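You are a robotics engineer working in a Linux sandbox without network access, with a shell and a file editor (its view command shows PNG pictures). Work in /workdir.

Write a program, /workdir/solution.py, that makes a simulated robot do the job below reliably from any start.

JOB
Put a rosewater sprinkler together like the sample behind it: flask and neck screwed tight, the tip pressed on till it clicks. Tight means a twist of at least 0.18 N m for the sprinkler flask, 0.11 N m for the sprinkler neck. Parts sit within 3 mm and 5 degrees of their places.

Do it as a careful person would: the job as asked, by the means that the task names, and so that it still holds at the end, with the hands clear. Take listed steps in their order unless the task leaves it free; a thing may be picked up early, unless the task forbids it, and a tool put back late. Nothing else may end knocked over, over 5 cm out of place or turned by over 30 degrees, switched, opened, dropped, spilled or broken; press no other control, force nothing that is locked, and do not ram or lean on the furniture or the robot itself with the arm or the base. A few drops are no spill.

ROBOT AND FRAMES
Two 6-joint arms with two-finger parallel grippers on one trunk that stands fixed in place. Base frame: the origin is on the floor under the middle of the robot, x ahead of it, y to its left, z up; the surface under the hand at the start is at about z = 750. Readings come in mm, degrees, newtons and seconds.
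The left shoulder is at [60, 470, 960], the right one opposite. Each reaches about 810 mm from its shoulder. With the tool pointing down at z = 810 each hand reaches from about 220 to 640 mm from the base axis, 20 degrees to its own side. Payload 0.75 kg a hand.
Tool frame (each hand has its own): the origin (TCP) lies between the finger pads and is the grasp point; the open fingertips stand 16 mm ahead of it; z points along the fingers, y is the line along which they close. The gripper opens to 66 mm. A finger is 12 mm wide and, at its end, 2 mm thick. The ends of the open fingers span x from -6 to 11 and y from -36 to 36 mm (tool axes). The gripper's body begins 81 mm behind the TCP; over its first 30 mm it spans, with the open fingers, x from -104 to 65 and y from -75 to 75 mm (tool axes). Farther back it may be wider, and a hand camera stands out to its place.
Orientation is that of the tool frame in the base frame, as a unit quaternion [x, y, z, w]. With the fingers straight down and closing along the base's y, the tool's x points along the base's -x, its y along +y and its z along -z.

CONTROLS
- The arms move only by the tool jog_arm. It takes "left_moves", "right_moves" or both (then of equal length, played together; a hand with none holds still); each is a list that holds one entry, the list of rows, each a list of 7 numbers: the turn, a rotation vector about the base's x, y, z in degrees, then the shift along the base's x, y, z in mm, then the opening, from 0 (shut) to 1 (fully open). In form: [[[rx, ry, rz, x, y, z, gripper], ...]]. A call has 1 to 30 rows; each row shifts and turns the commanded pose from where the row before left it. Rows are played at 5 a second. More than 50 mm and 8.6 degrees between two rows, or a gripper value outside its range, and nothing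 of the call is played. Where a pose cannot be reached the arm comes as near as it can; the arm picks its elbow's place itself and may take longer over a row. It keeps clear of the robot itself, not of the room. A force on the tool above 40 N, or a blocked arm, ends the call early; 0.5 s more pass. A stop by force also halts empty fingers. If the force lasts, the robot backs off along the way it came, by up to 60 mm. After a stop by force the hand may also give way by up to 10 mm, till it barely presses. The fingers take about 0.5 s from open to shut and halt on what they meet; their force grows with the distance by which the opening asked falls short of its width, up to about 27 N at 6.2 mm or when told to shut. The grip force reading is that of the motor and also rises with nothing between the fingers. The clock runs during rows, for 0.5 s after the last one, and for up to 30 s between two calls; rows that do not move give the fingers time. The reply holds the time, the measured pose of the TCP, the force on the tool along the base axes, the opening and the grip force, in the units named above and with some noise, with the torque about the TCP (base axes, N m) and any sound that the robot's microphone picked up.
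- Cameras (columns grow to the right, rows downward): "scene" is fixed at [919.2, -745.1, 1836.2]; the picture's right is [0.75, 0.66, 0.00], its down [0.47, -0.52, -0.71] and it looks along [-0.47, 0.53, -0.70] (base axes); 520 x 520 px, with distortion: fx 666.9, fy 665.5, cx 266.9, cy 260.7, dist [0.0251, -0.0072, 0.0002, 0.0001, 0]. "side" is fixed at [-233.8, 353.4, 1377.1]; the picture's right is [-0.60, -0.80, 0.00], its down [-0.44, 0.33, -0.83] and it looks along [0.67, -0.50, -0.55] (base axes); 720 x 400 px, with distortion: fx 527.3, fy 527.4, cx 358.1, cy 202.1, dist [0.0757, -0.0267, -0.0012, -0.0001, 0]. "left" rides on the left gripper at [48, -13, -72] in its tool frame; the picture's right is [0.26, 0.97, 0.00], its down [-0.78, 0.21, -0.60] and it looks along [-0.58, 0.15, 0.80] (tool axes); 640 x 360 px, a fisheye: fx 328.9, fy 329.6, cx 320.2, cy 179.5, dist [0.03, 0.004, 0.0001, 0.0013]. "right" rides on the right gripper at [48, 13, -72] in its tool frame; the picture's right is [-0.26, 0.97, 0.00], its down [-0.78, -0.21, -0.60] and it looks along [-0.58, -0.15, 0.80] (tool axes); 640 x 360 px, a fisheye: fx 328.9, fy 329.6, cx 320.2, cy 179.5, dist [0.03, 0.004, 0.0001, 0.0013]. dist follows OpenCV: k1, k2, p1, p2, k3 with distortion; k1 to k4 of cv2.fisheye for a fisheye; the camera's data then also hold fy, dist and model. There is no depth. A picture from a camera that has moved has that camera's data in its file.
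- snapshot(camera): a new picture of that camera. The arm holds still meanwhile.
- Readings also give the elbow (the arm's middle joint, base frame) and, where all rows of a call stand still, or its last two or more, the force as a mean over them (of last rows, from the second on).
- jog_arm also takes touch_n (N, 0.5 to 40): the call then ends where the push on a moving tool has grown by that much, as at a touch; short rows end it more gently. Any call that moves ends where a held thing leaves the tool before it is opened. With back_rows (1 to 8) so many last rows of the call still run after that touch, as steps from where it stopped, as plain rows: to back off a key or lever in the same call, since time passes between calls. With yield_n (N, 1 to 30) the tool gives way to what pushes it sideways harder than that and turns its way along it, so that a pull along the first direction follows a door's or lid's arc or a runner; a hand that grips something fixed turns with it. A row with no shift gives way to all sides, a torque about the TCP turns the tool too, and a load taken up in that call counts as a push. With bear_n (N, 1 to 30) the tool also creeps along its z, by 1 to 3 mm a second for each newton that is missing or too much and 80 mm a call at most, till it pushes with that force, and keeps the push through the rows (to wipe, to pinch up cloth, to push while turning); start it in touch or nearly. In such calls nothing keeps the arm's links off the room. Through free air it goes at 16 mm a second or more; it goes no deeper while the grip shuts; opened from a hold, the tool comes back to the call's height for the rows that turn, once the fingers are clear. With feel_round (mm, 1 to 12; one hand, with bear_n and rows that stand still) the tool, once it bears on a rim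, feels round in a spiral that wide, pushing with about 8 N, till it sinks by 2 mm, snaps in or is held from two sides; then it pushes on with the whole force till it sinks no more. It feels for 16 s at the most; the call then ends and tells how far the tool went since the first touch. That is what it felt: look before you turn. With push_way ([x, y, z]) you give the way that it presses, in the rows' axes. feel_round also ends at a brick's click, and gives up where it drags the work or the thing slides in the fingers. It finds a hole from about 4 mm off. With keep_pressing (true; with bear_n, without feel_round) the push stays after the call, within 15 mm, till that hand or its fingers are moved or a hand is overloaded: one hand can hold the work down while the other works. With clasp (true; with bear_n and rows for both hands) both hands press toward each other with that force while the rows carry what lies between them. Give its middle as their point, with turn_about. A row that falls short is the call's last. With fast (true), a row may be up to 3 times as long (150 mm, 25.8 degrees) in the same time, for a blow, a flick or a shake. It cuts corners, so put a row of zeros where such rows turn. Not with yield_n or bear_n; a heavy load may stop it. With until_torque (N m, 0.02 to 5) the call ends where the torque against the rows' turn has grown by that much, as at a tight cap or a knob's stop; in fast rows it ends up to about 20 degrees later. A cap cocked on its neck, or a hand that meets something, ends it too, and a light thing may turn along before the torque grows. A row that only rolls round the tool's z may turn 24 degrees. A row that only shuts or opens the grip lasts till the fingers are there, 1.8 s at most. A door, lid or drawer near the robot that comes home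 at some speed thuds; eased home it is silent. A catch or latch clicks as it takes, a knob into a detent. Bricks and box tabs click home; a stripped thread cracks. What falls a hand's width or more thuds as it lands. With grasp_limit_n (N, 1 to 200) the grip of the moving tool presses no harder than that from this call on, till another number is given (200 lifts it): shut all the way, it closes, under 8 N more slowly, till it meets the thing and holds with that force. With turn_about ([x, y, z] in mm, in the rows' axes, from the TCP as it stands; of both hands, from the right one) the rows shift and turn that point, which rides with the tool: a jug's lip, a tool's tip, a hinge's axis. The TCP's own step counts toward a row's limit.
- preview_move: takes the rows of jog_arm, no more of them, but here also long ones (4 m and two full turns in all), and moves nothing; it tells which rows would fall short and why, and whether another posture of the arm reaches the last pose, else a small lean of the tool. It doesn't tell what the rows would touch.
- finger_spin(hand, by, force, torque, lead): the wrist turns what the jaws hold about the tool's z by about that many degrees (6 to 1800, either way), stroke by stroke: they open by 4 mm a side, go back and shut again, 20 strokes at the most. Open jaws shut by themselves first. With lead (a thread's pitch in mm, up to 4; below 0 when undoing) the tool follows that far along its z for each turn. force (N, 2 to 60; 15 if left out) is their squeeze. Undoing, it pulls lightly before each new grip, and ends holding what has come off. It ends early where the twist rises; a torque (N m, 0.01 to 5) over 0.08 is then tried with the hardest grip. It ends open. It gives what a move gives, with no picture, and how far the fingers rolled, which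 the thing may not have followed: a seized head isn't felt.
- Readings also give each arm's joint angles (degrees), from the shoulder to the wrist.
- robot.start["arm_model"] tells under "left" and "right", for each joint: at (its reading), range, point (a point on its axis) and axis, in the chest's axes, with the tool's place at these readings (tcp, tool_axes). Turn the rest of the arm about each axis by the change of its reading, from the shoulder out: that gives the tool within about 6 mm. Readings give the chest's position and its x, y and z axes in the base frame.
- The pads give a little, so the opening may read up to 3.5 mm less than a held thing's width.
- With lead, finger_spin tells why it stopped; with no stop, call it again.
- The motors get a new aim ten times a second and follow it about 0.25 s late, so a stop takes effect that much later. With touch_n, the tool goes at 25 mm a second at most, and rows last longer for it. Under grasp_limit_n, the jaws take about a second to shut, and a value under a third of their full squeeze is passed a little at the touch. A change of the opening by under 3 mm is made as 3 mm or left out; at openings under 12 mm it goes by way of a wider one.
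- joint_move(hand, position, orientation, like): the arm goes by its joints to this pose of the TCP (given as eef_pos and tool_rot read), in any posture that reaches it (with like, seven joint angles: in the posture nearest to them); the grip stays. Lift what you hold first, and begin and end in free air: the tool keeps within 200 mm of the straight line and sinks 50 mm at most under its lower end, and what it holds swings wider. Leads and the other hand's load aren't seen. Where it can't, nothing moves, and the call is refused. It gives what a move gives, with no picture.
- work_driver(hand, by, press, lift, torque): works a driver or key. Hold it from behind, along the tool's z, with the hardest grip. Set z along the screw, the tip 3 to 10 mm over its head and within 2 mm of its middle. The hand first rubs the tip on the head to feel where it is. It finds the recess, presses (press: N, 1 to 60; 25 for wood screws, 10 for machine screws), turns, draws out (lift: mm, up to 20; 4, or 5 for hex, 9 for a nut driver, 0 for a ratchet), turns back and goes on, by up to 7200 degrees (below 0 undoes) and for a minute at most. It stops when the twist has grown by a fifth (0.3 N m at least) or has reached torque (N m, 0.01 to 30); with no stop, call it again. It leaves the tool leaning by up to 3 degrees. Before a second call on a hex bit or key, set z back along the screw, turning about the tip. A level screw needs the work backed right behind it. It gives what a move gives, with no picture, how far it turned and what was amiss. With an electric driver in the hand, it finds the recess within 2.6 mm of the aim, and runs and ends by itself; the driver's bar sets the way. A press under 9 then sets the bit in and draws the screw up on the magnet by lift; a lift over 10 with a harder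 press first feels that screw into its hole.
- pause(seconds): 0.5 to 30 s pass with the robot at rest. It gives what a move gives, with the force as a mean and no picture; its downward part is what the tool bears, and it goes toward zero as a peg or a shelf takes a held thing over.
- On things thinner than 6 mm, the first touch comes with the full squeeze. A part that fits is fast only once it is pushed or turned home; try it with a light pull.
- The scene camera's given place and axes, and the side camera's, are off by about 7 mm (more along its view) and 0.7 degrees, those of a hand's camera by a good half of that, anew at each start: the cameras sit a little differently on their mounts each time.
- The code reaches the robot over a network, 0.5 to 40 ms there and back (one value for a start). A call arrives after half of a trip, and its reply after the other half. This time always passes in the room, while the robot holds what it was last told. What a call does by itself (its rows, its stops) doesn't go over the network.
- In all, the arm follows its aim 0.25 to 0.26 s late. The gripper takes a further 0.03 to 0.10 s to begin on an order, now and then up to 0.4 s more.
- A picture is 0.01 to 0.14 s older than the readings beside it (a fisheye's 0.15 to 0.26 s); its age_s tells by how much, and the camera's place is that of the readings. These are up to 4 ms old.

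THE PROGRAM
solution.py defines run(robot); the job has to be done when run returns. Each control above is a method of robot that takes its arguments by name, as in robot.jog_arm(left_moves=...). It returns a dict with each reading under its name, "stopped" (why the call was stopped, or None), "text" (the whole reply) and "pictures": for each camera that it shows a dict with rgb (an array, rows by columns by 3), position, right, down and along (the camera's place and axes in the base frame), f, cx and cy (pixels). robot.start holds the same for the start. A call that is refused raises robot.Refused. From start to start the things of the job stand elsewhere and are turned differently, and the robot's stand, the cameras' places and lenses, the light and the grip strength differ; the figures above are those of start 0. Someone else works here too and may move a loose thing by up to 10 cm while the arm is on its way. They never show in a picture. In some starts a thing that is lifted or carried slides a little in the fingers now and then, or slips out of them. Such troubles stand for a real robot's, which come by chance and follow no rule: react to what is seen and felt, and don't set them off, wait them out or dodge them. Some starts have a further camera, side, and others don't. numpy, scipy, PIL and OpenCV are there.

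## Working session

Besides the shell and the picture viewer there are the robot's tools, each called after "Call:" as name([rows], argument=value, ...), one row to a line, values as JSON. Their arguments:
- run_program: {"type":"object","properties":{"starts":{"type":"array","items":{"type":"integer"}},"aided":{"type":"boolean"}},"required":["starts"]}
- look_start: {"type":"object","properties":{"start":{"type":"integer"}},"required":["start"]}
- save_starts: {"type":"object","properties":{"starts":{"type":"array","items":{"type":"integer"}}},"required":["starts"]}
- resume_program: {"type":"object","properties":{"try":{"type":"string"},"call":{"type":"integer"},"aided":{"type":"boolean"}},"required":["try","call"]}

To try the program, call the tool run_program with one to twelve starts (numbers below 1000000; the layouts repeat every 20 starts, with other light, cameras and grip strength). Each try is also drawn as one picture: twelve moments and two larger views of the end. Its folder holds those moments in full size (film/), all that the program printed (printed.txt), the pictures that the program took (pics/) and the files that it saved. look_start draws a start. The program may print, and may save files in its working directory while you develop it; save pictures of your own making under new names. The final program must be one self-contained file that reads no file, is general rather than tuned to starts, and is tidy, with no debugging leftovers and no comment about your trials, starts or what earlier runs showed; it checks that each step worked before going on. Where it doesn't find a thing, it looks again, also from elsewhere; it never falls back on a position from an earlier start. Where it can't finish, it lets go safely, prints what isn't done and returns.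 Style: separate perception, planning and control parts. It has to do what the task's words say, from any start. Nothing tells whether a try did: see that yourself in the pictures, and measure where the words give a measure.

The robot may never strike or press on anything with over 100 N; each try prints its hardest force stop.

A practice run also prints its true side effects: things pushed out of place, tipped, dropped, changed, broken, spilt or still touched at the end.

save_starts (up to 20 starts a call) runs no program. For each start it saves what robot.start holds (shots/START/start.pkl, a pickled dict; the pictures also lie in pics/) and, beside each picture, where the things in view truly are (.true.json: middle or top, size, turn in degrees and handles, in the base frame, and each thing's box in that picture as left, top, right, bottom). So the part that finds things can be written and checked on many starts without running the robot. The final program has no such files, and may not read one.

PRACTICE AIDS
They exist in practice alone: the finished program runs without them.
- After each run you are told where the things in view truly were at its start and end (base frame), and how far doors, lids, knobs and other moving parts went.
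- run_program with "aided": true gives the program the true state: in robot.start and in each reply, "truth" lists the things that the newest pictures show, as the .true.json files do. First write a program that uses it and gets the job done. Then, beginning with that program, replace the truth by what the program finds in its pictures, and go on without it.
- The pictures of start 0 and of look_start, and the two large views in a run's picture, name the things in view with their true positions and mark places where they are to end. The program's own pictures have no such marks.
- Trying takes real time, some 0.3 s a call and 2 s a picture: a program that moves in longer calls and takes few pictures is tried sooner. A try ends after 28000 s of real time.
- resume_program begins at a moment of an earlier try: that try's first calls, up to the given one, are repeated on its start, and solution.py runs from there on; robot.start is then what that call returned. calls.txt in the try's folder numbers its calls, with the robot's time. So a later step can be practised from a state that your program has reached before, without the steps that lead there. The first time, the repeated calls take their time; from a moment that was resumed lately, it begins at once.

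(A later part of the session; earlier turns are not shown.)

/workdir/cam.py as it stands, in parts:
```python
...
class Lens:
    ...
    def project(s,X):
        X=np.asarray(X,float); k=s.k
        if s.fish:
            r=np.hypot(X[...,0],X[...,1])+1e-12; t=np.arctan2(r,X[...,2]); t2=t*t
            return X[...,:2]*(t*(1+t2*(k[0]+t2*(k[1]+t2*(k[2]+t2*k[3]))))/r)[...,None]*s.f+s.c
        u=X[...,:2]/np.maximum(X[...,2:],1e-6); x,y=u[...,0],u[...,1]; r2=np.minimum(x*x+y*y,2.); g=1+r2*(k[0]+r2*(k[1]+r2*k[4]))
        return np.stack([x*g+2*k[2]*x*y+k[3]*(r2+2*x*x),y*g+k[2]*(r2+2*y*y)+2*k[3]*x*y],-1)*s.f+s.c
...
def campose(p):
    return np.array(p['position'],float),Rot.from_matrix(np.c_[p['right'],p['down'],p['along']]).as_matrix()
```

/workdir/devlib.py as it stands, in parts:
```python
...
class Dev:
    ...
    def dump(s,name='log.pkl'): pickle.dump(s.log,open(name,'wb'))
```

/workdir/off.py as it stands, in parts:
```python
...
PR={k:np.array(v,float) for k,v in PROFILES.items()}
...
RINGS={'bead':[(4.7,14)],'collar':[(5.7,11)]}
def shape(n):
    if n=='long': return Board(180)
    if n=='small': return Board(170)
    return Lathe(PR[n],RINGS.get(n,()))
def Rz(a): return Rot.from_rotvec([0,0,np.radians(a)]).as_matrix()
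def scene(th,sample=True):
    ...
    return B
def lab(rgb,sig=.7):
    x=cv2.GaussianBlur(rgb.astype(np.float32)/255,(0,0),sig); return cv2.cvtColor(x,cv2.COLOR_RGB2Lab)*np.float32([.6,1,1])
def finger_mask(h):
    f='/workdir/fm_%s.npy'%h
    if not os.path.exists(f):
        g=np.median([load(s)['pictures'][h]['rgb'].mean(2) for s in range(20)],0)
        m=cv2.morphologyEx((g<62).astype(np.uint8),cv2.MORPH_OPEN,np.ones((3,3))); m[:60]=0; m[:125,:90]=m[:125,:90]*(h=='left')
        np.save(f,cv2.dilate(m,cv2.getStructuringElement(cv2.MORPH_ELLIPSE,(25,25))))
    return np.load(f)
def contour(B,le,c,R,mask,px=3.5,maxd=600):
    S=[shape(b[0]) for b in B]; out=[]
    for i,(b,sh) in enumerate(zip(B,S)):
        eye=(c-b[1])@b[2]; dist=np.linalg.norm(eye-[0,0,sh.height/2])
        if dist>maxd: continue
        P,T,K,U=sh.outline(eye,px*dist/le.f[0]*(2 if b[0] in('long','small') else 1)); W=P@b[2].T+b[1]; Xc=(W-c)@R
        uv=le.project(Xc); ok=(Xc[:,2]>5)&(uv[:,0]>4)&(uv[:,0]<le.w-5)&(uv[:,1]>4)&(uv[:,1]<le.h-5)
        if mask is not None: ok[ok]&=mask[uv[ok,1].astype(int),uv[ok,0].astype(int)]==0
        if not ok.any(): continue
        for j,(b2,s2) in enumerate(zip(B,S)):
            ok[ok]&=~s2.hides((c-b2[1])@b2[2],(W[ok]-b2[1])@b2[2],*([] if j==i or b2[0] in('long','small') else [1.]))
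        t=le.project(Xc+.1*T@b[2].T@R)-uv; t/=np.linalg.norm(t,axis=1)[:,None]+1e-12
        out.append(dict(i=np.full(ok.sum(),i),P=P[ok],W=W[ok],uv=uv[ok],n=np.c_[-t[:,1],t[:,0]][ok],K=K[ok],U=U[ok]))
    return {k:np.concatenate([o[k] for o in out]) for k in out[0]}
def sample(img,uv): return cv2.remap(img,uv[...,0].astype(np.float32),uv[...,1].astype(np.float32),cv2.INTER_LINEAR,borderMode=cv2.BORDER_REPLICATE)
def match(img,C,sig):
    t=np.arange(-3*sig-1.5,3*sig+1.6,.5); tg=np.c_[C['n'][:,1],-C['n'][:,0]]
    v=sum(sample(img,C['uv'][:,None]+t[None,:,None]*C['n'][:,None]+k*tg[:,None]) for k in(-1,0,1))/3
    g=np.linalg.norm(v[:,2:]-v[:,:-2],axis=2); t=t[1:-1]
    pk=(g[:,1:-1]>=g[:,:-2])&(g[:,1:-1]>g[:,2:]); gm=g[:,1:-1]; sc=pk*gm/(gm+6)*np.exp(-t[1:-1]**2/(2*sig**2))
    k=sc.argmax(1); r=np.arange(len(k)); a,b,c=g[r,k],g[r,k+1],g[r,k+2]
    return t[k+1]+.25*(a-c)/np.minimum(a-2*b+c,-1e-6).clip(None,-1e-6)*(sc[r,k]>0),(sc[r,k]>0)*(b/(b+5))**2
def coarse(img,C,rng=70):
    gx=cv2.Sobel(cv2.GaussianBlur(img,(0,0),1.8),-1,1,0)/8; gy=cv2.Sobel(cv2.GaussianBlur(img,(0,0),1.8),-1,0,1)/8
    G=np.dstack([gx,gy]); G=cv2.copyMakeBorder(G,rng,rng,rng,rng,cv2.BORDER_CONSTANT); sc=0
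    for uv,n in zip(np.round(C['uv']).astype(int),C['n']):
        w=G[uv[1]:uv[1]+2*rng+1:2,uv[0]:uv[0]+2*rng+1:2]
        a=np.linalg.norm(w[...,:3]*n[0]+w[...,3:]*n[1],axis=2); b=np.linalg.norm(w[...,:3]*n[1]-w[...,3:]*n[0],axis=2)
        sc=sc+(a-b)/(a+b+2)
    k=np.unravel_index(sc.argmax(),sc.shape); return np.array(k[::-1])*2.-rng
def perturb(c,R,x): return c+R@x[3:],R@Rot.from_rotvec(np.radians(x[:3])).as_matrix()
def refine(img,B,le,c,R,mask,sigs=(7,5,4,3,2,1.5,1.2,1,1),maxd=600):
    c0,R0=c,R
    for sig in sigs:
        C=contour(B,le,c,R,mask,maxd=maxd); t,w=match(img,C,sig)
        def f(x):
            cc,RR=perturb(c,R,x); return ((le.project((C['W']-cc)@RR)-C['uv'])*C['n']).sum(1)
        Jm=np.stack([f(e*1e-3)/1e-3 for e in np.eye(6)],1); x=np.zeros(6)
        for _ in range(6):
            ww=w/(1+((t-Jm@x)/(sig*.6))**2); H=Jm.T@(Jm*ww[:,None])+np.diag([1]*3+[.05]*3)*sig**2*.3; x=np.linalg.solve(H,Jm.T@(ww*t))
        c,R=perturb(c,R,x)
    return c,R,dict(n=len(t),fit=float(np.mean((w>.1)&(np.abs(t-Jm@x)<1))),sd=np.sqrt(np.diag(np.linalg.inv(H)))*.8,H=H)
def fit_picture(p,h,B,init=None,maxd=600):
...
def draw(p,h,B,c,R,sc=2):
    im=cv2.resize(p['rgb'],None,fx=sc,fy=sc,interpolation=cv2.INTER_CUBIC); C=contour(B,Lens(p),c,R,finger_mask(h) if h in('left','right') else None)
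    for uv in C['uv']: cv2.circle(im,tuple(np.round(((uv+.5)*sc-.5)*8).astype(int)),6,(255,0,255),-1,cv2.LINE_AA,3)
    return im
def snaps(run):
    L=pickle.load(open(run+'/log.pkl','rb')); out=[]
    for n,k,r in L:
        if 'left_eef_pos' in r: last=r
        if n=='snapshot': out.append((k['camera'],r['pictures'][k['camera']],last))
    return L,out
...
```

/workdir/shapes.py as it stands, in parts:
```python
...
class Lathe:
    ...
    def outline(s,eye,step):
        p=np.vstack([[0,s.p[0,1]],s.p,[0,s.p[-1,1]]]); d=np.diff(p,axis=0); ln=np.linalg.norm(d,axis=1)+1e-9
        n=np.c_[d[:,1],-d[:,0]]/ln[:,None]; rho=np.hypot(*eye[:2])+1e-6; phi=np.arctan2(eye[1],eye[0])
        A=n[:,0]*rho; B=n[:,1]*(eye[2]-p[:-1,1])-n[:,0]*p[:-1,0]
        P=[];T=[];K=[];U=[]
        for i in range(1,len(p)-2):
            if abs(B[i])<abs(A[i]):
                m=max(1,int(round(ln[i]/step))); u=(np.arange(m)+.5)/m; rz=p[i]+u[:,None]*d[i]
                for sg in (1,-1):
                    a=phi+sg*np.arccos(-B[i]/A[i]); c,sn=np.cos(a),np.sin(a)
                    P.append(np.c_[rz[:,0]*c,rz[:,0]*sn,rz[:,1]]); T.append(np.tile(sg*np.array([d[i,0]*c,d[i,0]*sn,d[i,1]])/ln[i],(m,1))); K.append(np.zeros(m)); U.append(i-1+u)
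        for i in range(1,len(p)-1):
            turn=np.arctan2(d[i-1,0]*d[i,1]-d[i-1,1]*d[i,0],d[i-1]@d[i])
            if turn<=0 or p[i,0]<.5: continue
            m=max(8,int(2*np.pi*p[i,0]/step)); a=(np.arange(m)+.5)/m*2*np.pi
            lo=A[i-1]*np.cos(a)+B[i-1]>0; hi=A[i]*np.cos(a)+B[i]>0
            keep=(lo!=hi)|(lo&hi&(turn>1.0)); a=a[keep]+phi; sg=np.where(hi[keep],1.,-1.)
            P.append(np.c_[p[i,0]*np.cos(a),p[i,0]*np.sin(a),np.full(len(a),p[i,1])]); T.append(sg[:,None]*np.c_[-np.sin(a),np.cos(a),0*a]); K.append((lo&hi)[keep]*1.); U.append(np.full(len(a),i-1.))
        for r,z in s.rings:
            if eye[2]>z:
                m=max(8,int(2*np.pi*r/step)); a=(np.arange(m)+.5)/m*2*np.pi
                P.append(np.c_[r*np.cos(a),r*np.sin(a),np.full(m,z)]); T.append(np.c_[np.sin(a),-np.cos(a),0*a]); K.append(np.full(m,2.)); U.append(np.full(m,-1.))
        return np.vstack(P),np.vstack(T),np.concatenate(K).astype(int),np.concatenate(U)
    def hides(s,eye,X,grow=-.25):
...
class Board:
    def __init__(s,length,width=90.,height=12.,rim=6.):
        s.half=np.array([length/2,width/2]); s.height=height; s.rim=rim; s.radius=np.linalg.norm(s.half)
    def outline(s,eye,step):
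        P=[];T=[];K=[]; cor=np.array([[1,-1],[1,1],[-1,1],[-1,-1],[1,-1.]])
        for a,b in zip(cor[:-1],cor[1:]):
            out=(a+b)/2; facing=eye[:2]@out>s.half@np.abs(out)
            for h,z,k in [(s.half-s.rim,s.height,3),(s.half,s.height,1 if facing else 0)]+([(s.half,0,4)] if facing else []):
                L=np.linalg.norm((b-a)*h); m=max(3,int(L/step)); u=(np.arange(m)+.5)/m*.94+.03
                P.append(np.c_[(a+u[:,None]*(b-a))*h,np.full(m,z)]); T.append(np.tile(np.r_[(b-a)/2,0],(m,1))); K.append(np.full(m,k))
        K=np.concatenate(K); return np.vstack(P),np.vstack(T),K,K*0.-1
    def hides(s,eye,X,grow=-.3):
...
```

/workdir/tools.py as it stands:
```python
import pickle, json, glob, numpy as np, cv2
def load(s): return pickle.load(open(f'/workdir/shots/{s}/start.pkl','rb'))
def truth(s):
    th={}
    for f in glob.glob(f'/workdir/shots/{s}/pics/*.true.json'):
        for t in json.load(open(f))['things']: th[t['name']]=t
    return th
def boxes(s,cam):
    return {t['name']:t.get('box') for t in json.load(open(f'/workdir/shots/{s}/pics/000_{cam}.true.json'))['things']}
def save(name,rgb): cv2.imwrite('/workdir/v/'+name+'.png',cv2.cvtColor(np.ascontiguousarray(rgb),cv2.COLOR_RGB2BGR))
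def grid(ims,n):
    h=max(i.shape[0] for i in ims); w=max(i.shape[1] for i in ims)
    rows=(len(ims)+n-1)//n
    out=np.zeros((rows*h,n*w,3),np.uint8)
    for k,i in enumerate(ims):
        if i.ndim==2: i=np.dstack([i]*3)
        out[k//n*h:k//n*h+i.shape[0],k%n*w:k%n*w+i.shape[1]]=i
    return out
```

View /workdir/v/b.png

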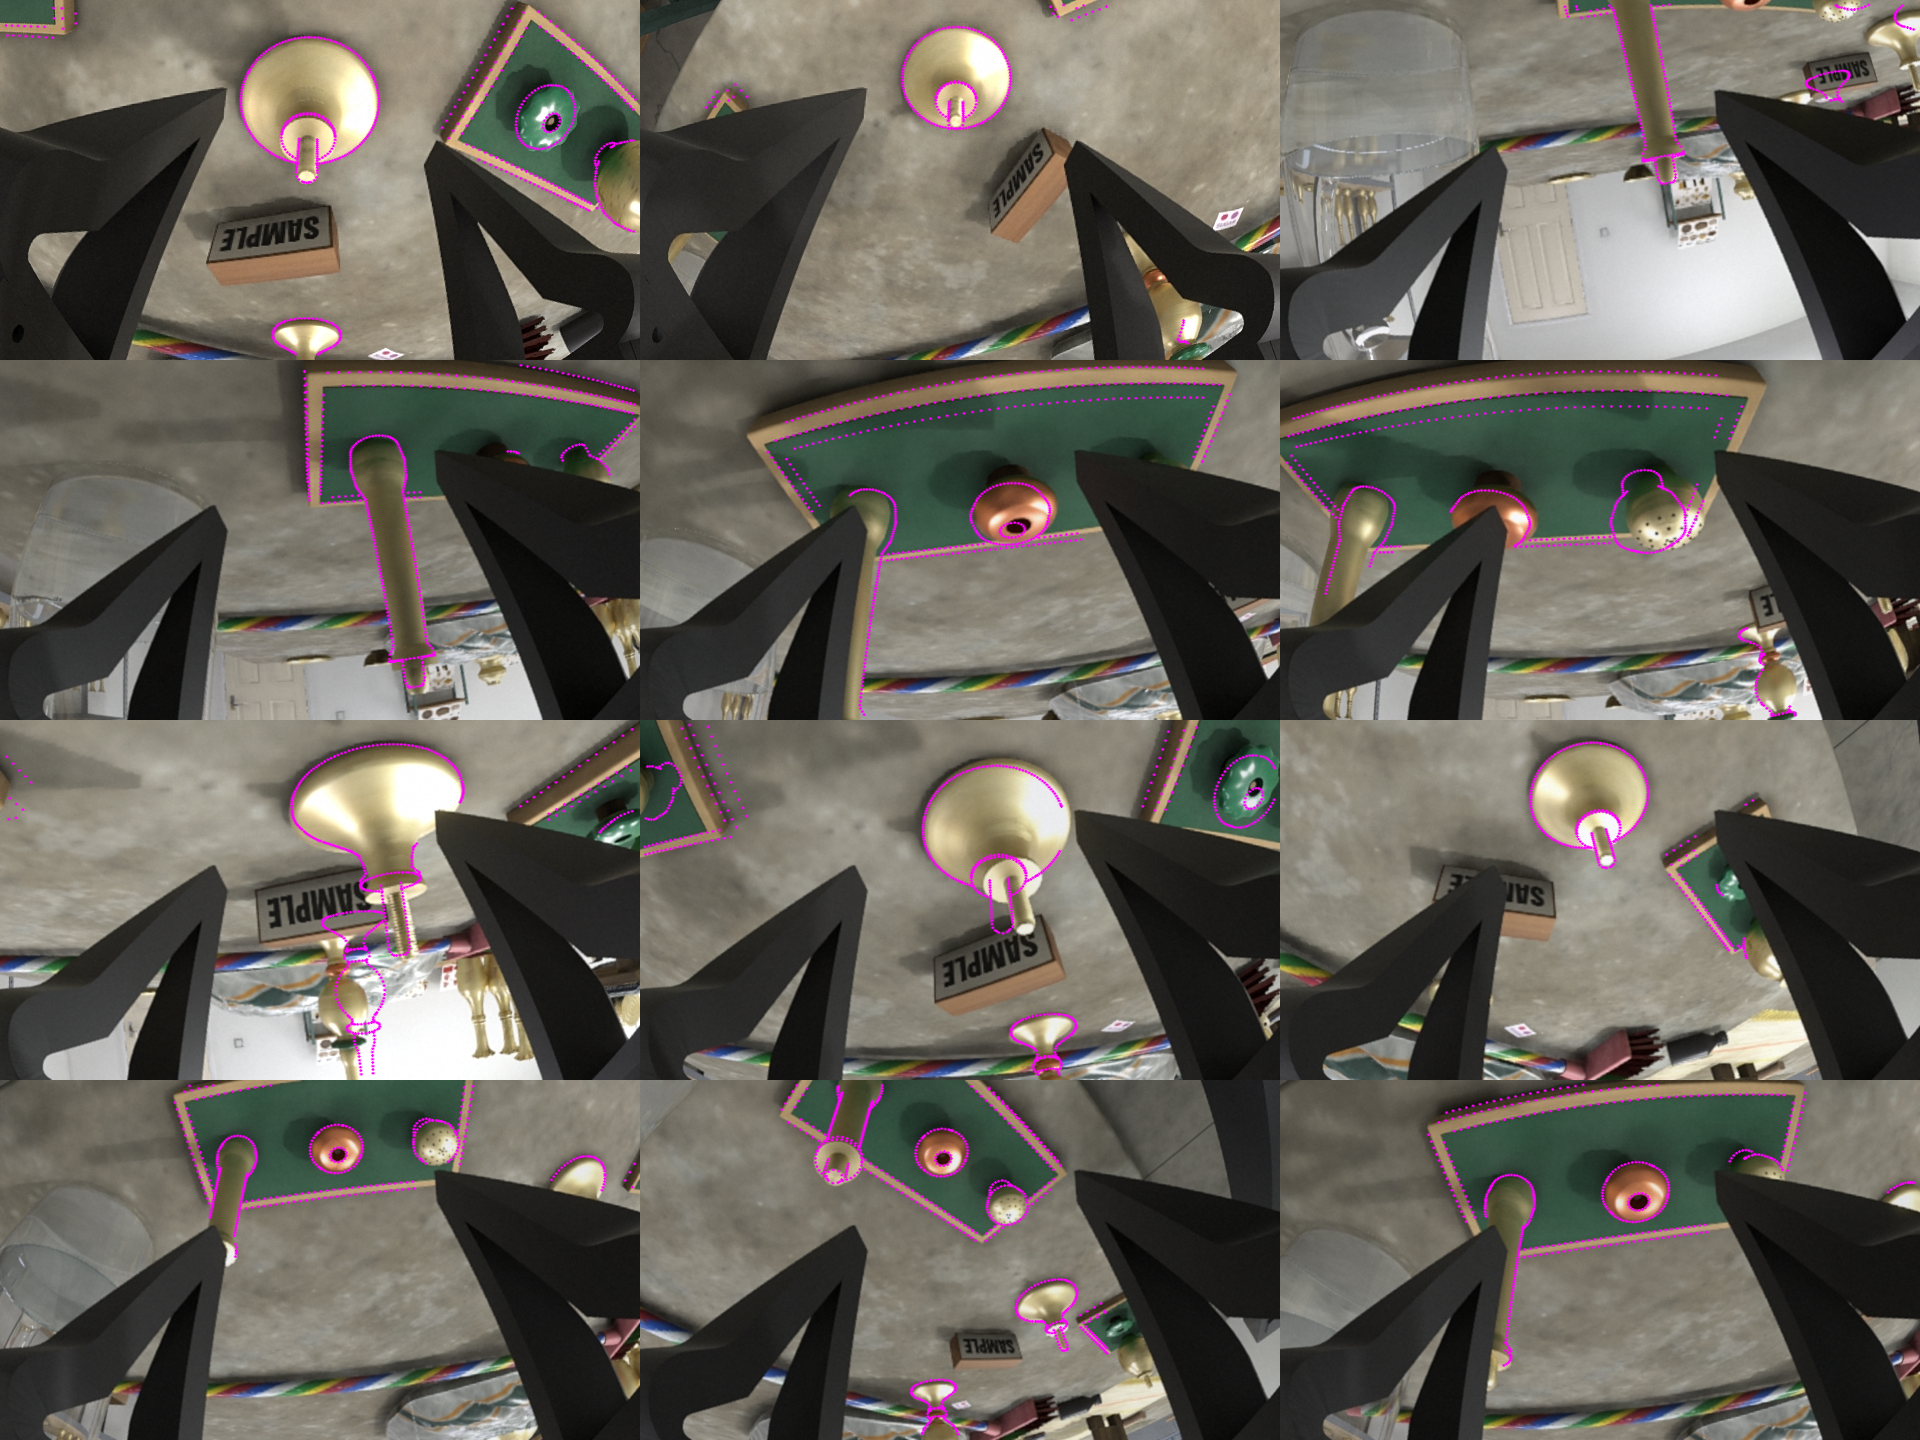

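```bash
cd /workdir; cat > col.py <<'E'
from tools import *
def chroma(rgb):
    x=np.log(cv2.GaussianBlur(rgb.astype(np.float32),(0,0),1.0)+12); u=x[...,0]-x[...,1]; v=x[...,1]-x[...,2]; L=rgb.mean(2)
    m=(L>max(60,np.percentile(L,45)))&(rgb.max(2)<245)
    u0,v0=np.median(u[m]),np.median(v[m]); return u-u0,v-v0,u0,v0,np.median(L[m])
ims=[]
for s in range(20):
    st=load(s); o=[]
    for h in ('left','right','scene'):
        u,v,u0,v0,L=chroma(st['pictures'][h]['rgb']); o+=[round(float(u0),2),round(float(v0),2),int(L)]
    print(s,o)
for s,h in ((1,'right'),(3,'left'),(11,'left'),(13,'right'),(16,'left')):
    rgb=load(s)['pictures'][h]['rgb'][:230]; u,v,*_=chroma(rgb)
    ims+=[rgb,np.clip(128+u*400,0,255).astype(np.uint8),np.clip(60+v*500,0,255).astype(np.uint8)]
save('a',grid(ims,3))
E
python3 col.py
```

```text
0 [0.05, 0.11, 165, 0.03, 0.1, 125, 0.0, 0.07, 141]
1 [0.06, 0.11, 152, 0.08, 0.12, 114, 0.04, 0.09, 122]
2 [0.02, 0.13, 152, 0.02, 0.14, 132, 0.02, 0.11, 136]
3 [-0.04, 0.07, 112, -0.01, 0.08, 97, -0.02, 0.08, 125]
4 [-0.0, 0.08, 111, 0.02, 0.09, 130, 0.06, 0.11, 123]
5 [0.01, 0.1, 202, -0.01, 0.07, 151, 0.01, 0.09, 129]
6 [0.02, 0.1, 149, 0.01, 0.1, 124, -0.04, 0.07, 124]
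7 [0.03, 0.09, 148, 0.01, 0.06, 159, 0.05, 0.07, 143]
8 [0.01, 0.08, 163, 0.02, 0.08, 121, 0.05, 0.1, 124]
9 [0.08, 0.11, 111, 0.03, 0.07, 118, -0.01, 0.02, 111]
10 [0.06, 0.1, 133, 0.05, 0.08, 130, 0.03, 0.07, 125]
11 [0.03, 0.13, 156, -0.01, 0.09, 153, 0.07, 0.14, 157]
12 [0.1, 0.17, 146, 0.06, 0.14, 137, 0.04, 0.14, 134]
13 [0.06, 0.14, 174, 0.02, 0.08, 139, 0.07, 0.12, 146]
14 [0.04, 0.06, 136, 0.05, 0.08, 114, 0.01, 0.05, 115]
15 [0.04, 0.09, 154, 0.03, 0.1, 106, -0.0, 0.06, 122]
16 [0.07, 0.12, 127, 0.04, 0.1, 107, 0.04, 0.06, 119]
17 [0.03, 0.11, 127, 0.0, 0.09, 119, 0.05, 0.12, 117]
18 [0.03, 0.09, 144, 0.1, 0.11, 137, 0.03, 0.09, 133]
19 [0.04, 0.07, 114, 0.03, 0.07, 126, 0.01, 0.03, 123]
```

View /workdir/v/a.png

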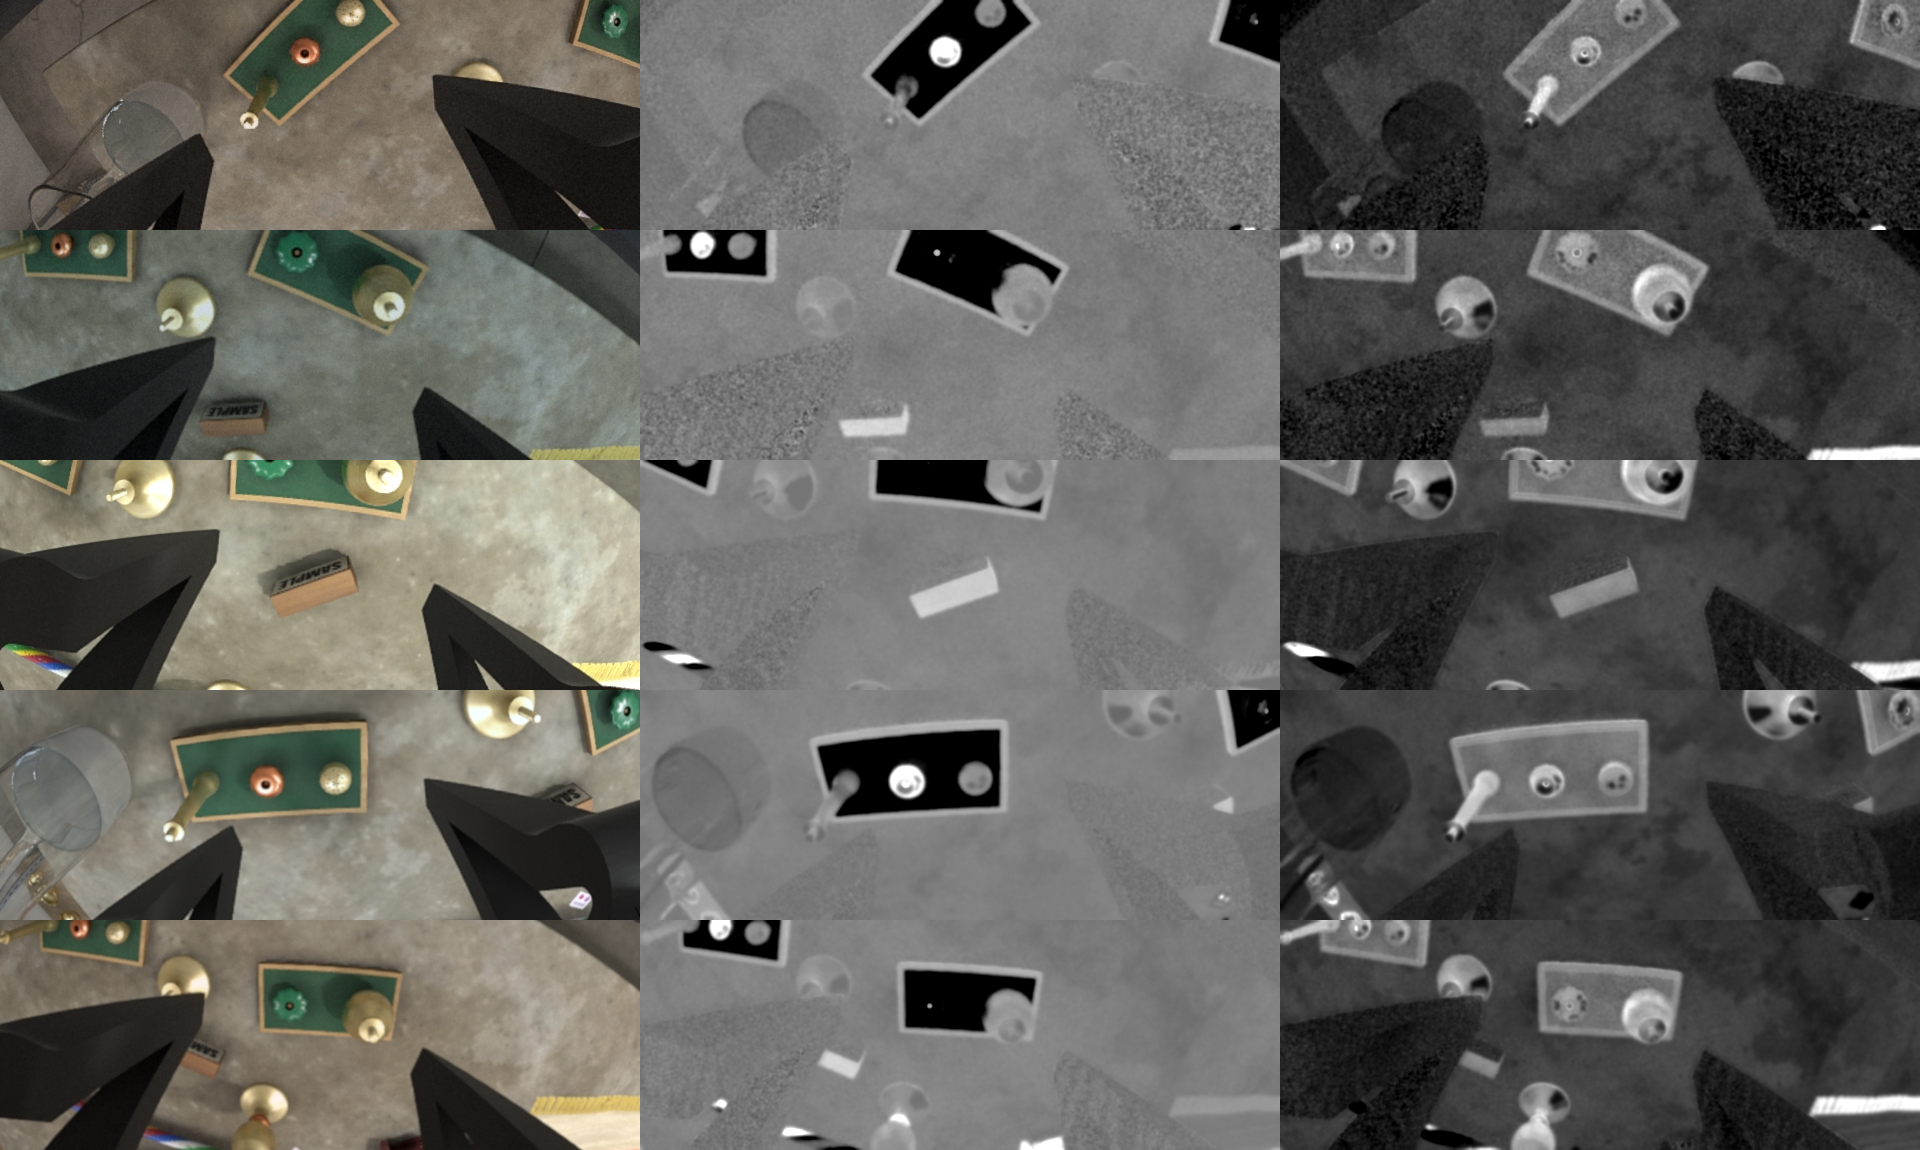

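```bash
cd /workdir; python3 - <<'E'
import re
s=open('shapes.py').read()
s=s.replace("P=[];T=[];K=[];U=[]","P=[];T=[];K=[];U=[];N=[]")
s=s.replace("K.append(np.zeros(m)); U.append(i-1+u)","K.append(np.zeros(m)); U.append(i-1+u); N.append(np.tile([n[i,0]*c,n[i,0]*sn,n[i,1]],(m,1)))")
s=s.replace("U.append(np.full(len(a),i-1.))","U.append(np.full(len(a),i-1.)); nn=np.where((lo&hi)[keep,None],[1.,0],n[i-1]+n[i]); N.append(np.c_[nn[:,0]*np.cos(a),nn[:,0]*np.sin(a),nn[:,1]])")
s=s.replace("U.append(np.full(m,-1.))","U.append(np.full(m,-1.)); N.append(-np.c_[np.cos(a),np.sin(a),0*a])")
s=s.replace("np.concatenate(K).astype(int),np.concatenate(U)","np.concatenate(K).astype(int),np.concatenate(U),np.vstack(N)")
s=s.replace("P=[];T=[];K=[]; cor","P=[];T=[];K=[];N=[]; cor").replace("K.append(np.full(m,k))","K.append(np.full(m,k)); N.append(np.tile(np.r_[out,0],(m,1)))").replace("K,K*0.-1","K,K*0.-1,np.vstack(N)")
s=s.replace("(s.half-s.rim,s.height,3)","(s.half-s.rim,s.felt,3)").replace("rim=6.):","rim=6.,felt=12.):").replace("s.rim=rim;","s.rim=rim; s.felt=felt;")
open('shapes.py','w').write(s)
s=open('off.py').read()
s=s.replace("P,T,K,U=sh","P,T,K,U,N=sh")
s=s.replace("        out.append(dict(","        nn=np.c_[-t[:,1],t[:,0]]; nn*=np.sign(((le.project(Xc+.1*N@b[2].T@R)-uv)*nn).sum(1))[:,None]\n        M=np.where(K==3,0,MAT[b[0]])\n        out.append(dict(M=M[ok],N=N[ok],").replace("n=np.c_[-t[:,1],t[:,0]][ok]","n=nn[ok]")
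s=s.replace("def shape(n):","MAT=dict(long=1,small=1,foot=2,flask=2,neck=2,tip=2,bead=3,collar=0)\nBD=PR.get('board',np.array([11.5,6.,12.,0,0]))\ndef shape(n):").replace("Board(180)","Board(180+BD[3],90+BD[4],*BD[:3])").replace("Board(170)","Board(170+BD[3],90+BD[4],*BD[:3])")
a=s.index("def lab("); b=s.index("def finger_mask")
s=s[:a]+'''def ramp(x,a,b): return np.clip((x-a)/(b-a),0,1)
def lab(rgb,sig=.7):
    f=rgb.astype(np.float32); x=np.log(cv2.GaussianBlur(f,(0,0),.8)+12); u=x[...,0]-x[...,1]; v=x[...,1]-x[...,2]; L=f.mean(2)
    m=(L>60)&(f.max(2)<245)&(np.abs(u-.03)<.1)&(np.abs(v-.1)<.11); u=u-np.median(u[m]); v=v-np.median(v[m]); L0=np.median(L[m])
    glare=ramp(x[...,:2].mean(2),np.log(min(1.45*L0,225)+12),np.log(min(1.8*L0,250)+12)); lit=ramp(L,25,45)
    green=ramp(-u,.12,.3); wood=ramp(u,.04,.13)*ramp(v,.03,.1)*lit
    brass=np.maximum(ramp(v,.06,.18)*ramp(u,-.35,-.15)*ramp(u,.22,.12)*lit,glare); copper=np.maximum(ramp(u,.12,.3),.7*glare)
    return cv2.cvtColor(cv2.GaussianBlur(f/255,(0,0),sig),cv2.COLOR_RGB2Lab)*np.float32([.6,1,1]),np.dstack([green,wood,brass,copper]).astype(np.float32)
'''+s[b:]
a=s.index("def match("); b=s.index("def perturb")
s=s[:a]+'''def match(img,C,sig):
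    t=np.arange(-3*sig-2.5,3*sig+2.6,.5); tg=np.c_[C['n'][:,1],-C['n'][:,0]]; uv=C['uv'][:,None]+t[None,:,None]*C['n'][:,None]; r=np.arange(len(uv))
    v=sum(sample(img[0],uv+k*tg[:,None]) for k in(-1,0,1))/3; m=sample(img[1],uv)[r,:,C['M']]
    g=np.linalg.norm(v[:,2:]-v[:,:-2],axis=2)[:,2:-2]; t=t[4:-4]; gate=.05+m[:,:-8]*(1-np.where(C['K']==1,.0,.7)[:,None]*m[:,8:])
    gate*=np.where(C['K']==1,.5,1)[:,None]
    pk=(g[:,1:-1]>=g[:,:-2])&(g[:,1:-1]>g[:,2:]); gm=g[:,1:-1]; q=pk*gm/(gm+5)*gate; sc=q*np.exp(-t**2/(2*sig**2))
    k=sc.argmax(1); a,b,c=g[r,k],g[r,k+1],g[r,k+2]
    return t[k]+.25*(a-c)/np.minimum(a-2*b+c,-1e-6)*(sc[r,k]>0),q[r,k]*np.where(C['K']==4,.3,1)
def coarse(img,C,rng=70):
    G=cv2.copyMakeBorder(cv2.GaussianBlur(img[1],(0,0),1.5),rng+5,rng+5,rng+5,rng+5,cv2.BORDER_REPLICATE); sc=0
    for uv,n,m,k in zip(C['uv'],C['n'],C['M'],C['K']):
        if k in(1,2): continue
        for sg in(1,-1):
            a=np.round(uv-sg*3*n).astype(int)+5; sc=sc+sg*G[a[1]:a[1]+2*rng+1:2,a[0]:a[0]+2*rng+1:2,m]
    k=np.unravel_index(sc.argmax(),sc.shape); return np.array(k[::-1])*2.-rng
'''+s[b:]
s=s.replace("np.mean((w>.1)&(np.abs(t-Jm@x)<1))","np.mean(w*(np.abs(t-Jm@x)<1.2))").replace("sigs=(7,5,4,3,2,1.5,1.2,1,1)","sigs=(10,8,6,4,3,2,1.5,1.2,1)").replace("[.05]*3)*sig**2*.3","[.1]*3)*sig*.2")
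open('off.py','w').write(s)
E
cat > bundle.py <<'E'
# joint fit of profiles, cameras and places
import off,sys
from off import *
def body_list(th):
    B=scene(th,False); z=750.
    t=th['sample sprinkler']
    for k in ('foot','bead','flask','collar','neck','tip'):
        B.append([k,np.r_[t['centre'][:2],z],np.eye(3)]); z+=PR[k][SEAT[k],1]
    return B
SEAT=dict(foot=-4,bead=-1,flask=-4,collar=-1,neck=-4,tip=-1)
SIZE=dict(foot=(37,67),bead=(15.5,14),flask=(29,92),collar=(19.3,11),neck=(12,99),tip=(14,28))
def run(sets,iters=(2,1.5,1.2,1,1,1)):
    keys=list(SEAT); idx={}; n=0
    for k in keys: idx[k]=n; n+=2*len(PR[k])
    idx['board']=n; n+=5
    for S in sets:
        S['i0']=n; n+=4*len(S['B'])+6*len(S['views']); S['B0']=[(b[1].copy(),b[2].copy()) for b in S['B']]
    P0={k:PR[k].copy() for k in keys}
    for sig in iters:
        H=np.zeros((n,n)); g=np.zeros(n); tot=[]
        def prior(co,res,sd):
            for i,a in co:
                g[i]+=a*res/sd**2
                for j,b in co: H[i,j]+=a*b/sd**2
        for S in sets:
            B=S['B']; nb=len(B)
            for vi,V in enumerate(S['views']):
                le=V['le']; c,R=V['c'],V['R']; C=contour(B,le,c,R,V['mask'],maxd=420); t,w=match(V['img'],C,sig)
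                w=w/(1+(t/(.6*sig))**2)/.7**2; tot.append(np.median(np.abs(t)))
                G=np.stack([((le.project((C['W']+e*1e-3-c)@R)-C['uv'])*C['n']).sum(1)/1e-3 for e in np.eye(3)],1)
                Jm=np.zeros((len(t),n)); o=S['i0']+4*nb+6*vi; r=np.arange(len(t))
                Jm[:,o:o+3]=-np.cross(C['W']-c,G)*np.pi/180; Jm[:,o+3:o+6]=-G
                for i,b in enumerate(B):
                    m=np.where(C['i']==i)[0]; ob=S['i0']+4*i
                    Jm[m,ob:ob+3]=G[m]; Gl=G[m]@b[2]; P=C['P'][m]
                    if b[0] in('long','small'):
                        Jm[m,ob+3]=np.cross(P,Gl)[:,2]*np.pi/180; K=C['K'][m]; gn=(Gl*C['N'][m]).sum(1); ib=idx['board']
                        Jm[m,ib]=Gl[:,2]*(K<2); Jm[m,ib+1]=-gn*(K==3); Jm[m,ib+2]=Gl[:,2]*(K==3); Jm[m,ib+3]=gn*.5*np.abs(C['N'][m,0]); Jm[m,ib+4]=gn*.5*np.abs(C['N'][m,1])
                    else:
                        U=C['U'][m]; ok=U>=0; m=m[ok]; U=U[ok]; Gl=Gl[ok]; P=P[ok]; k=np.minimum(U.astype(int),len(PR[b[0]])-2); fr=U-k
                        gr=(Gl[:,:2]*P[:,:2]).sum(1)/np.linalg.norm(P[:,:2],axis=1); o2=idx[b[0]]
                        for kk,ff in((k,1-fr),(k+1,fr)): Jm[m,o2+2*kk]+=gr*ff; Jm[m,o2+2*kk+1]+=Gl[:,2]*ff
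                H+=Jm.T@(Jm*w[:,None]); g+=Jm.T@(w*t)
                for j in range(6): prior([(o+j,1)],0,1 if j<3 else 3)
            for i,b in enumerate(B):
                ob=S['i0']+4*i; p0,R0=S['B0'][i]
                if i>nb-6:
                    for j in(0,1): prior([(ob+j,1),(ob-4+j,-1)],B[i-1][1][j]-b[1][j],.02)
                    k=B[i-1][0]; vi=SEAT[k]%len(PR[k]); prior([(ob+2,1),(ob-2,-1),(idx[k]+2*vi+1,-1)],B[i-1][1][2]+PR[k][vi,1]-b[1][2],.05)
                    if i==nb-1: prior([(ob+2,1),(idx['tip']+2*len(PR['tip'])-1,1)],1008-b[1][2]-PR['tip'][-1,1],.2)
                else:
                    for j in(0,1): prior([(ob+j,1)],p0[j]-b[1][j],.3)
                    prior([(ob+2,1)],p0[2]-b[1][2],.02 if p0[2]==750 else .15)
                prior([(ob+3,1)],np.degrees(Rot.from_matrix(R0@b[2].T).as_rotvec()[2]),.3)
        for k in keys:
            p=PR[k]; o=idx[k]
            for i in range(len(p)):
                prior([(o+2*i,1)],P0[k][i,0]-p[i,0],1.); prior([(o+2*i+1,1)],P0[k][i,1]-p[i,1],1.)
                prior([(o+2*i,1)],0,.3); prior([(o+2*i+1,1)],0,.3)
                if i and abs(P0[k][i,1]-P0[k][i-1,1])<.02: prior([(o+2*i+1,1),(o+2*i-1,-1)],p[i-1,1]-p[i,1],.002)
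                if i and abs(P0[k][i,0]-P0[k][i-1,0])<.02: prior([(o+2*i,1),(o+2*i-2,-1)],p[i-1,0]-p[i,0],.002)
            prior([(o+1,1)],-p[0,1],.01); prior([(o+2*len(p)-1,1)],SIZE[k][1]-p[-1,1],.1)
        for j in range(5): prior([(idx['board']+j,1)],[11.5,6,12,0,0][j]-BD[j],[1,1,.2,.1,.1][j])
        x=np.linalg.solve(H,g)
        for k in keys: PR[k]+=x[idx[k]:idx[k]+2*len(PR[k])].reshape(-1,2)
        BD[:]+=x[idx['board']:idx['board']+5]
        for S in sets:
            for i,b in enumerate(S['B']): d=x[S['i0']+4*i:][:4]; b[1]=b[1]+d[:3]; b[2]=Rz(d[3])@b[2]
            for vi,V in enumerate(S['views']):
                d=x[S['i0']+4*len(S['B'])+6*vi:][:6]; V['c']=V['c']+d[3:]; V['R']=Rot.from_rotvec(np.radians(d[:3])).as_matrix()@V['R']
        print(sig,np.round(np.mean(tot),3),BD)
def make_set(run_,start,fits,skip=()):
    L,S=snaps(run_)
    return dict(B=body_list(truth(start)),views=[dict(le=Lens(p),c=c,R=R,mask=finger_mask(h),img=lab(p['rgb']),p=p,h=h,r=r) for k,((h,p,r),(c,R)) in enumerate(zip(S,fits)) if k not in skip])
if __name__=='__main__':
    S=make_set('runs/004_start0',0,pickle.load(open('fit004.pkl','rb')))
    for k in range(2): run([S],(3,3,2,2,1.5,1.2,1,1))
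    for k in SEAT: print(k,np.round(PR[k],1).tolist())
    for b in S['B']: print(b[0],b[1],end='; ')
    PR['board']=BD; pickle.dump(PR,open('prof.pkl','wb'))
    print()
    for V in S['views']:
        c0,R0=campose(V['p']); print(V['h'],V['c']-c0,np.degrees(Rot.from_matrix(V['R']@R0.T).as_rotvec()))
    crop=lambda k:(lambda V:draw(V['p'],V['h'],S['B'],V['c'],V['R'],2.5)[:,450:1200])(S['views'][k])
    save('a',grid([crop(k) for k in (2,6,8,15,17,18)],3))
E
time python3 off.py | cut -c1-70 | sed -n '15,25p'; time python3 bundle.py
```

```text
14 right [ 19.34 -16.24  -2.77] [-2.52 -1.09 -3.23] 322 0.35 [0.15 0.0
15 right [ 14.64 -14.32  -3.03] [-2.37  0.72 -2.6 ] 460 0.29 [0.21 0.1
16 right [ 11.03 -14.06  -4.75] [-1.76  2.13 -1.66] 489 0.31 [0.11 0.1
17 right [ 14.19 -14.61  -4.54] [-2.05  1.88 -1.83] 538 0.27 [0.09 0.0
18 right [ 16.98 -14.69  -7.17] [-2.13  0.94 -2.36] 508 0.17 [0.1  0.1
19 right [ 10.1  -13.18  -3.69] [-0.83  4.04  1.56] 515 0.23 [0.06 0.0
20 right [  9.64 -10.25  -3.68] [0.65 3.37 1.75] 283 0.35 [0.21 0.14 0
21 right [ 5.72 -9.86 -3.32] [-0.64  3.02 -0.15] 387 0.44 [0.19 0.09 0
22 right [ 7.73 -5.84 -2.69] [0.91 3.04 0.45] 667 0.32 [0.06 0.07 0.07
23 right [  7.92 -10.88  -3.62] [-0.83  2.93 -0.88] 457 0.42 [0.15 0.1
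24 right [  9.91 -11.98  -4.01] [-0.98  2.89 -0.84] 465 0.35 [0.16 0.1
3 0.609 [10.74  5.65 11.63  0.08 -0.28]
3 0.373 [10.61  5.63 11.52  0.1  -0.29]
2 0.331 [10.6   5.63 11.51  0.06 -0.29]
2 0.317 [10.57  5.64 11.49  0.04 -0.29]
1.5 0.3 [10.54  5.64 11.46  0.02 -0.29]
1.2 0.281 [10.51  5.65 11.44  0.01 -0.28]
1 0.263 [10.51  5.65 11.45  0.01 -0.27]
1 0.257 [10.5   5.65 11.44  0.   -0.26]
3 0.268 [10.43  5.63 11.34  0.08 -0.25]
3 0.28 [10.4   5.63 11.31  0.08 -0.24]
2 0.277 [10.41  5.64 11.33  0.05 -0.24]
2 0.267 [10.41  5.64 11.33  0.04 -0.24]
1.5 0.265 [10.43  5.64 11.35  0.03 -0.24]
1.2 0.252 [10.44  5.64 11.37  0.03 -0.24]
1 0.254 [10.46  5.64 11.4   0.02 -0.23]
1 0.25 [10.47  5.64 11.41  0.03 -0.23]
foot [[35.5, -0.0], [36.6, 1.8], [36.6, 5.0], [35.4, 7.9], [25.6, 12.7], [15.9, 18.1], [11.0, 24.1], [9.5, 28.6], [8.9, 34.8], [12.1, 41.6], [12.1, 42.2], [3.8, 42.2], [3.8, 65.1], [3.1, 67.0]]
bead [[9.6, -0.0], [15.0, 5.6], [15.1, 6.9], [14.4, 9.6], [9.5, 14.1]]
flask [[10.8, 0.0], [10.8, 4.5], [17.7, 9.2], [25.1, 17.5], [27.1, 22.0], [29.1, 35.1], [27.7, 44.4], [24.9, 52.5], [16.2, 62.8], [11.7, 67.3], [12.9, 72.6], [12.9, 72.5], [4.6, 72.5], [4.6, 90.0], [4.1, 92.0]]
collar [[11.1, -0.0], [19.1, 3.3], [20.3, 5.7], [20.1, 7.9], [11.4, 11.0]]
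neck [[11.2, 0.0], [12.1, 5.9], [10.8, 14.1], [7.8, 21.6], [7.4, 40.1], [5.9, 82.5], [8.0, 87.0], [8.0, 90.0], [4.0, 90.0], [4.0, 97.6], [3.1, 99.1]]
tip [[8.1, 0.0], [8.1, 4.2], [13.0, 11.2], [14.1, 16.7], [12.9, 22.6], [7.9, 26.8], [3.3, 28.0]]
foot [413.11  56.32 749.89]; bead [ 343.72 -172.94  770.21]; collar [375.71 181.02 770.15]; flask [387.83 270.76 761.91]; neck [ 343.01 -233.14  762.02]; tip [ 344.48 -112.75  761.85]; long [ 343.76 -172.98  749.97]; small [381.77 225.89 750.01]; foot [674.61 106.83 750.11]; bead [674.61 106.83 792.31]; flask [674.61 106.83 806.39]; collar [674.61 106.83 878.86]; neck [674.61 106.82 889.88]; tip [674.61 106.83 979.85]; 
left [ 1.38  0.22 -3.44] [ 1.59 -1.59 -1.47]
left [ 1.79 -0.08 -1.25] [ 1.79 -0.98 -1.45]
left [ 2.19  0.96 -1.94] [ 1.74 -1.29 -1.78]
left [ 1.38 -0.87 -1.81] [ 1.68 -1.17 -1.27]
left [ 1.73 -1.11 -1.06] [ 1.67 -0.9  -1.42]
left [ 0.53  0.68 -1.56] [ 1.42 -1.   -1.43]
left [ 0.51  0.72 -1.25] [ 1.41 -0.89 -1.6 ]
left [-0.12  1.89 -1.74] [ 0.45 -0.77 -1.93]
left [-0.09  0.73 -2.75] [ 0.74 -1.49 -1.59]
left [ 1.22  0.55 -2.13] [ 1.23 -0.63 -1.94]
left [-0.29  0.65 -1.67] [ 0.75 -0.83 -1.86]
left [ 2.46 -0.14 -2.89] [ 1.7  -0.25 -1.84]
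left [ 1.87 -0.4  -3.4 ] [ 1.44 -0.79 -1.83]
left [-0.48  0.44 -1.96] [ 0.75 -1.08 -1.77]
right [ 18.49 -16.54  -1.03] [-2.56 -0.6  -3.29]
right [ 14.45 -15.21  -4.38] [-2.24  0.5  -2.31]
right [ 10.58 -14.26  -4.77] [-1.81  2.27 -1.5 ]
right [ 13.58 -14.63  -5.4 ] [-2.2   1.78 -1.7 ]
right [ 18.96 -15.7   -6.29] [-2.46  1.46 -1.79]
right [ 10.3  -13.88  -4.48] [-0.59  3.88  1.39]
right [11.09 -9.87 -3.59] [0.42 3.62 1.92]
right [  6.28 -10.36  -3.61] [-0.5   3.24 -0.15]
right [ 7.43 -6.18 -2.87] [0.95 3.07 0.46]
right [  7.61 -11.53  -4.08] [-0.73  2.94 -0.64]
right [  9.34 -12.3   -4.37] [-1.    2.93 -0.57]
real	0m31.795s
user	0m31.675s
sys	0m0.255s

real	0m14.429s
user	0m27.007s
sys	0m0.290s
```

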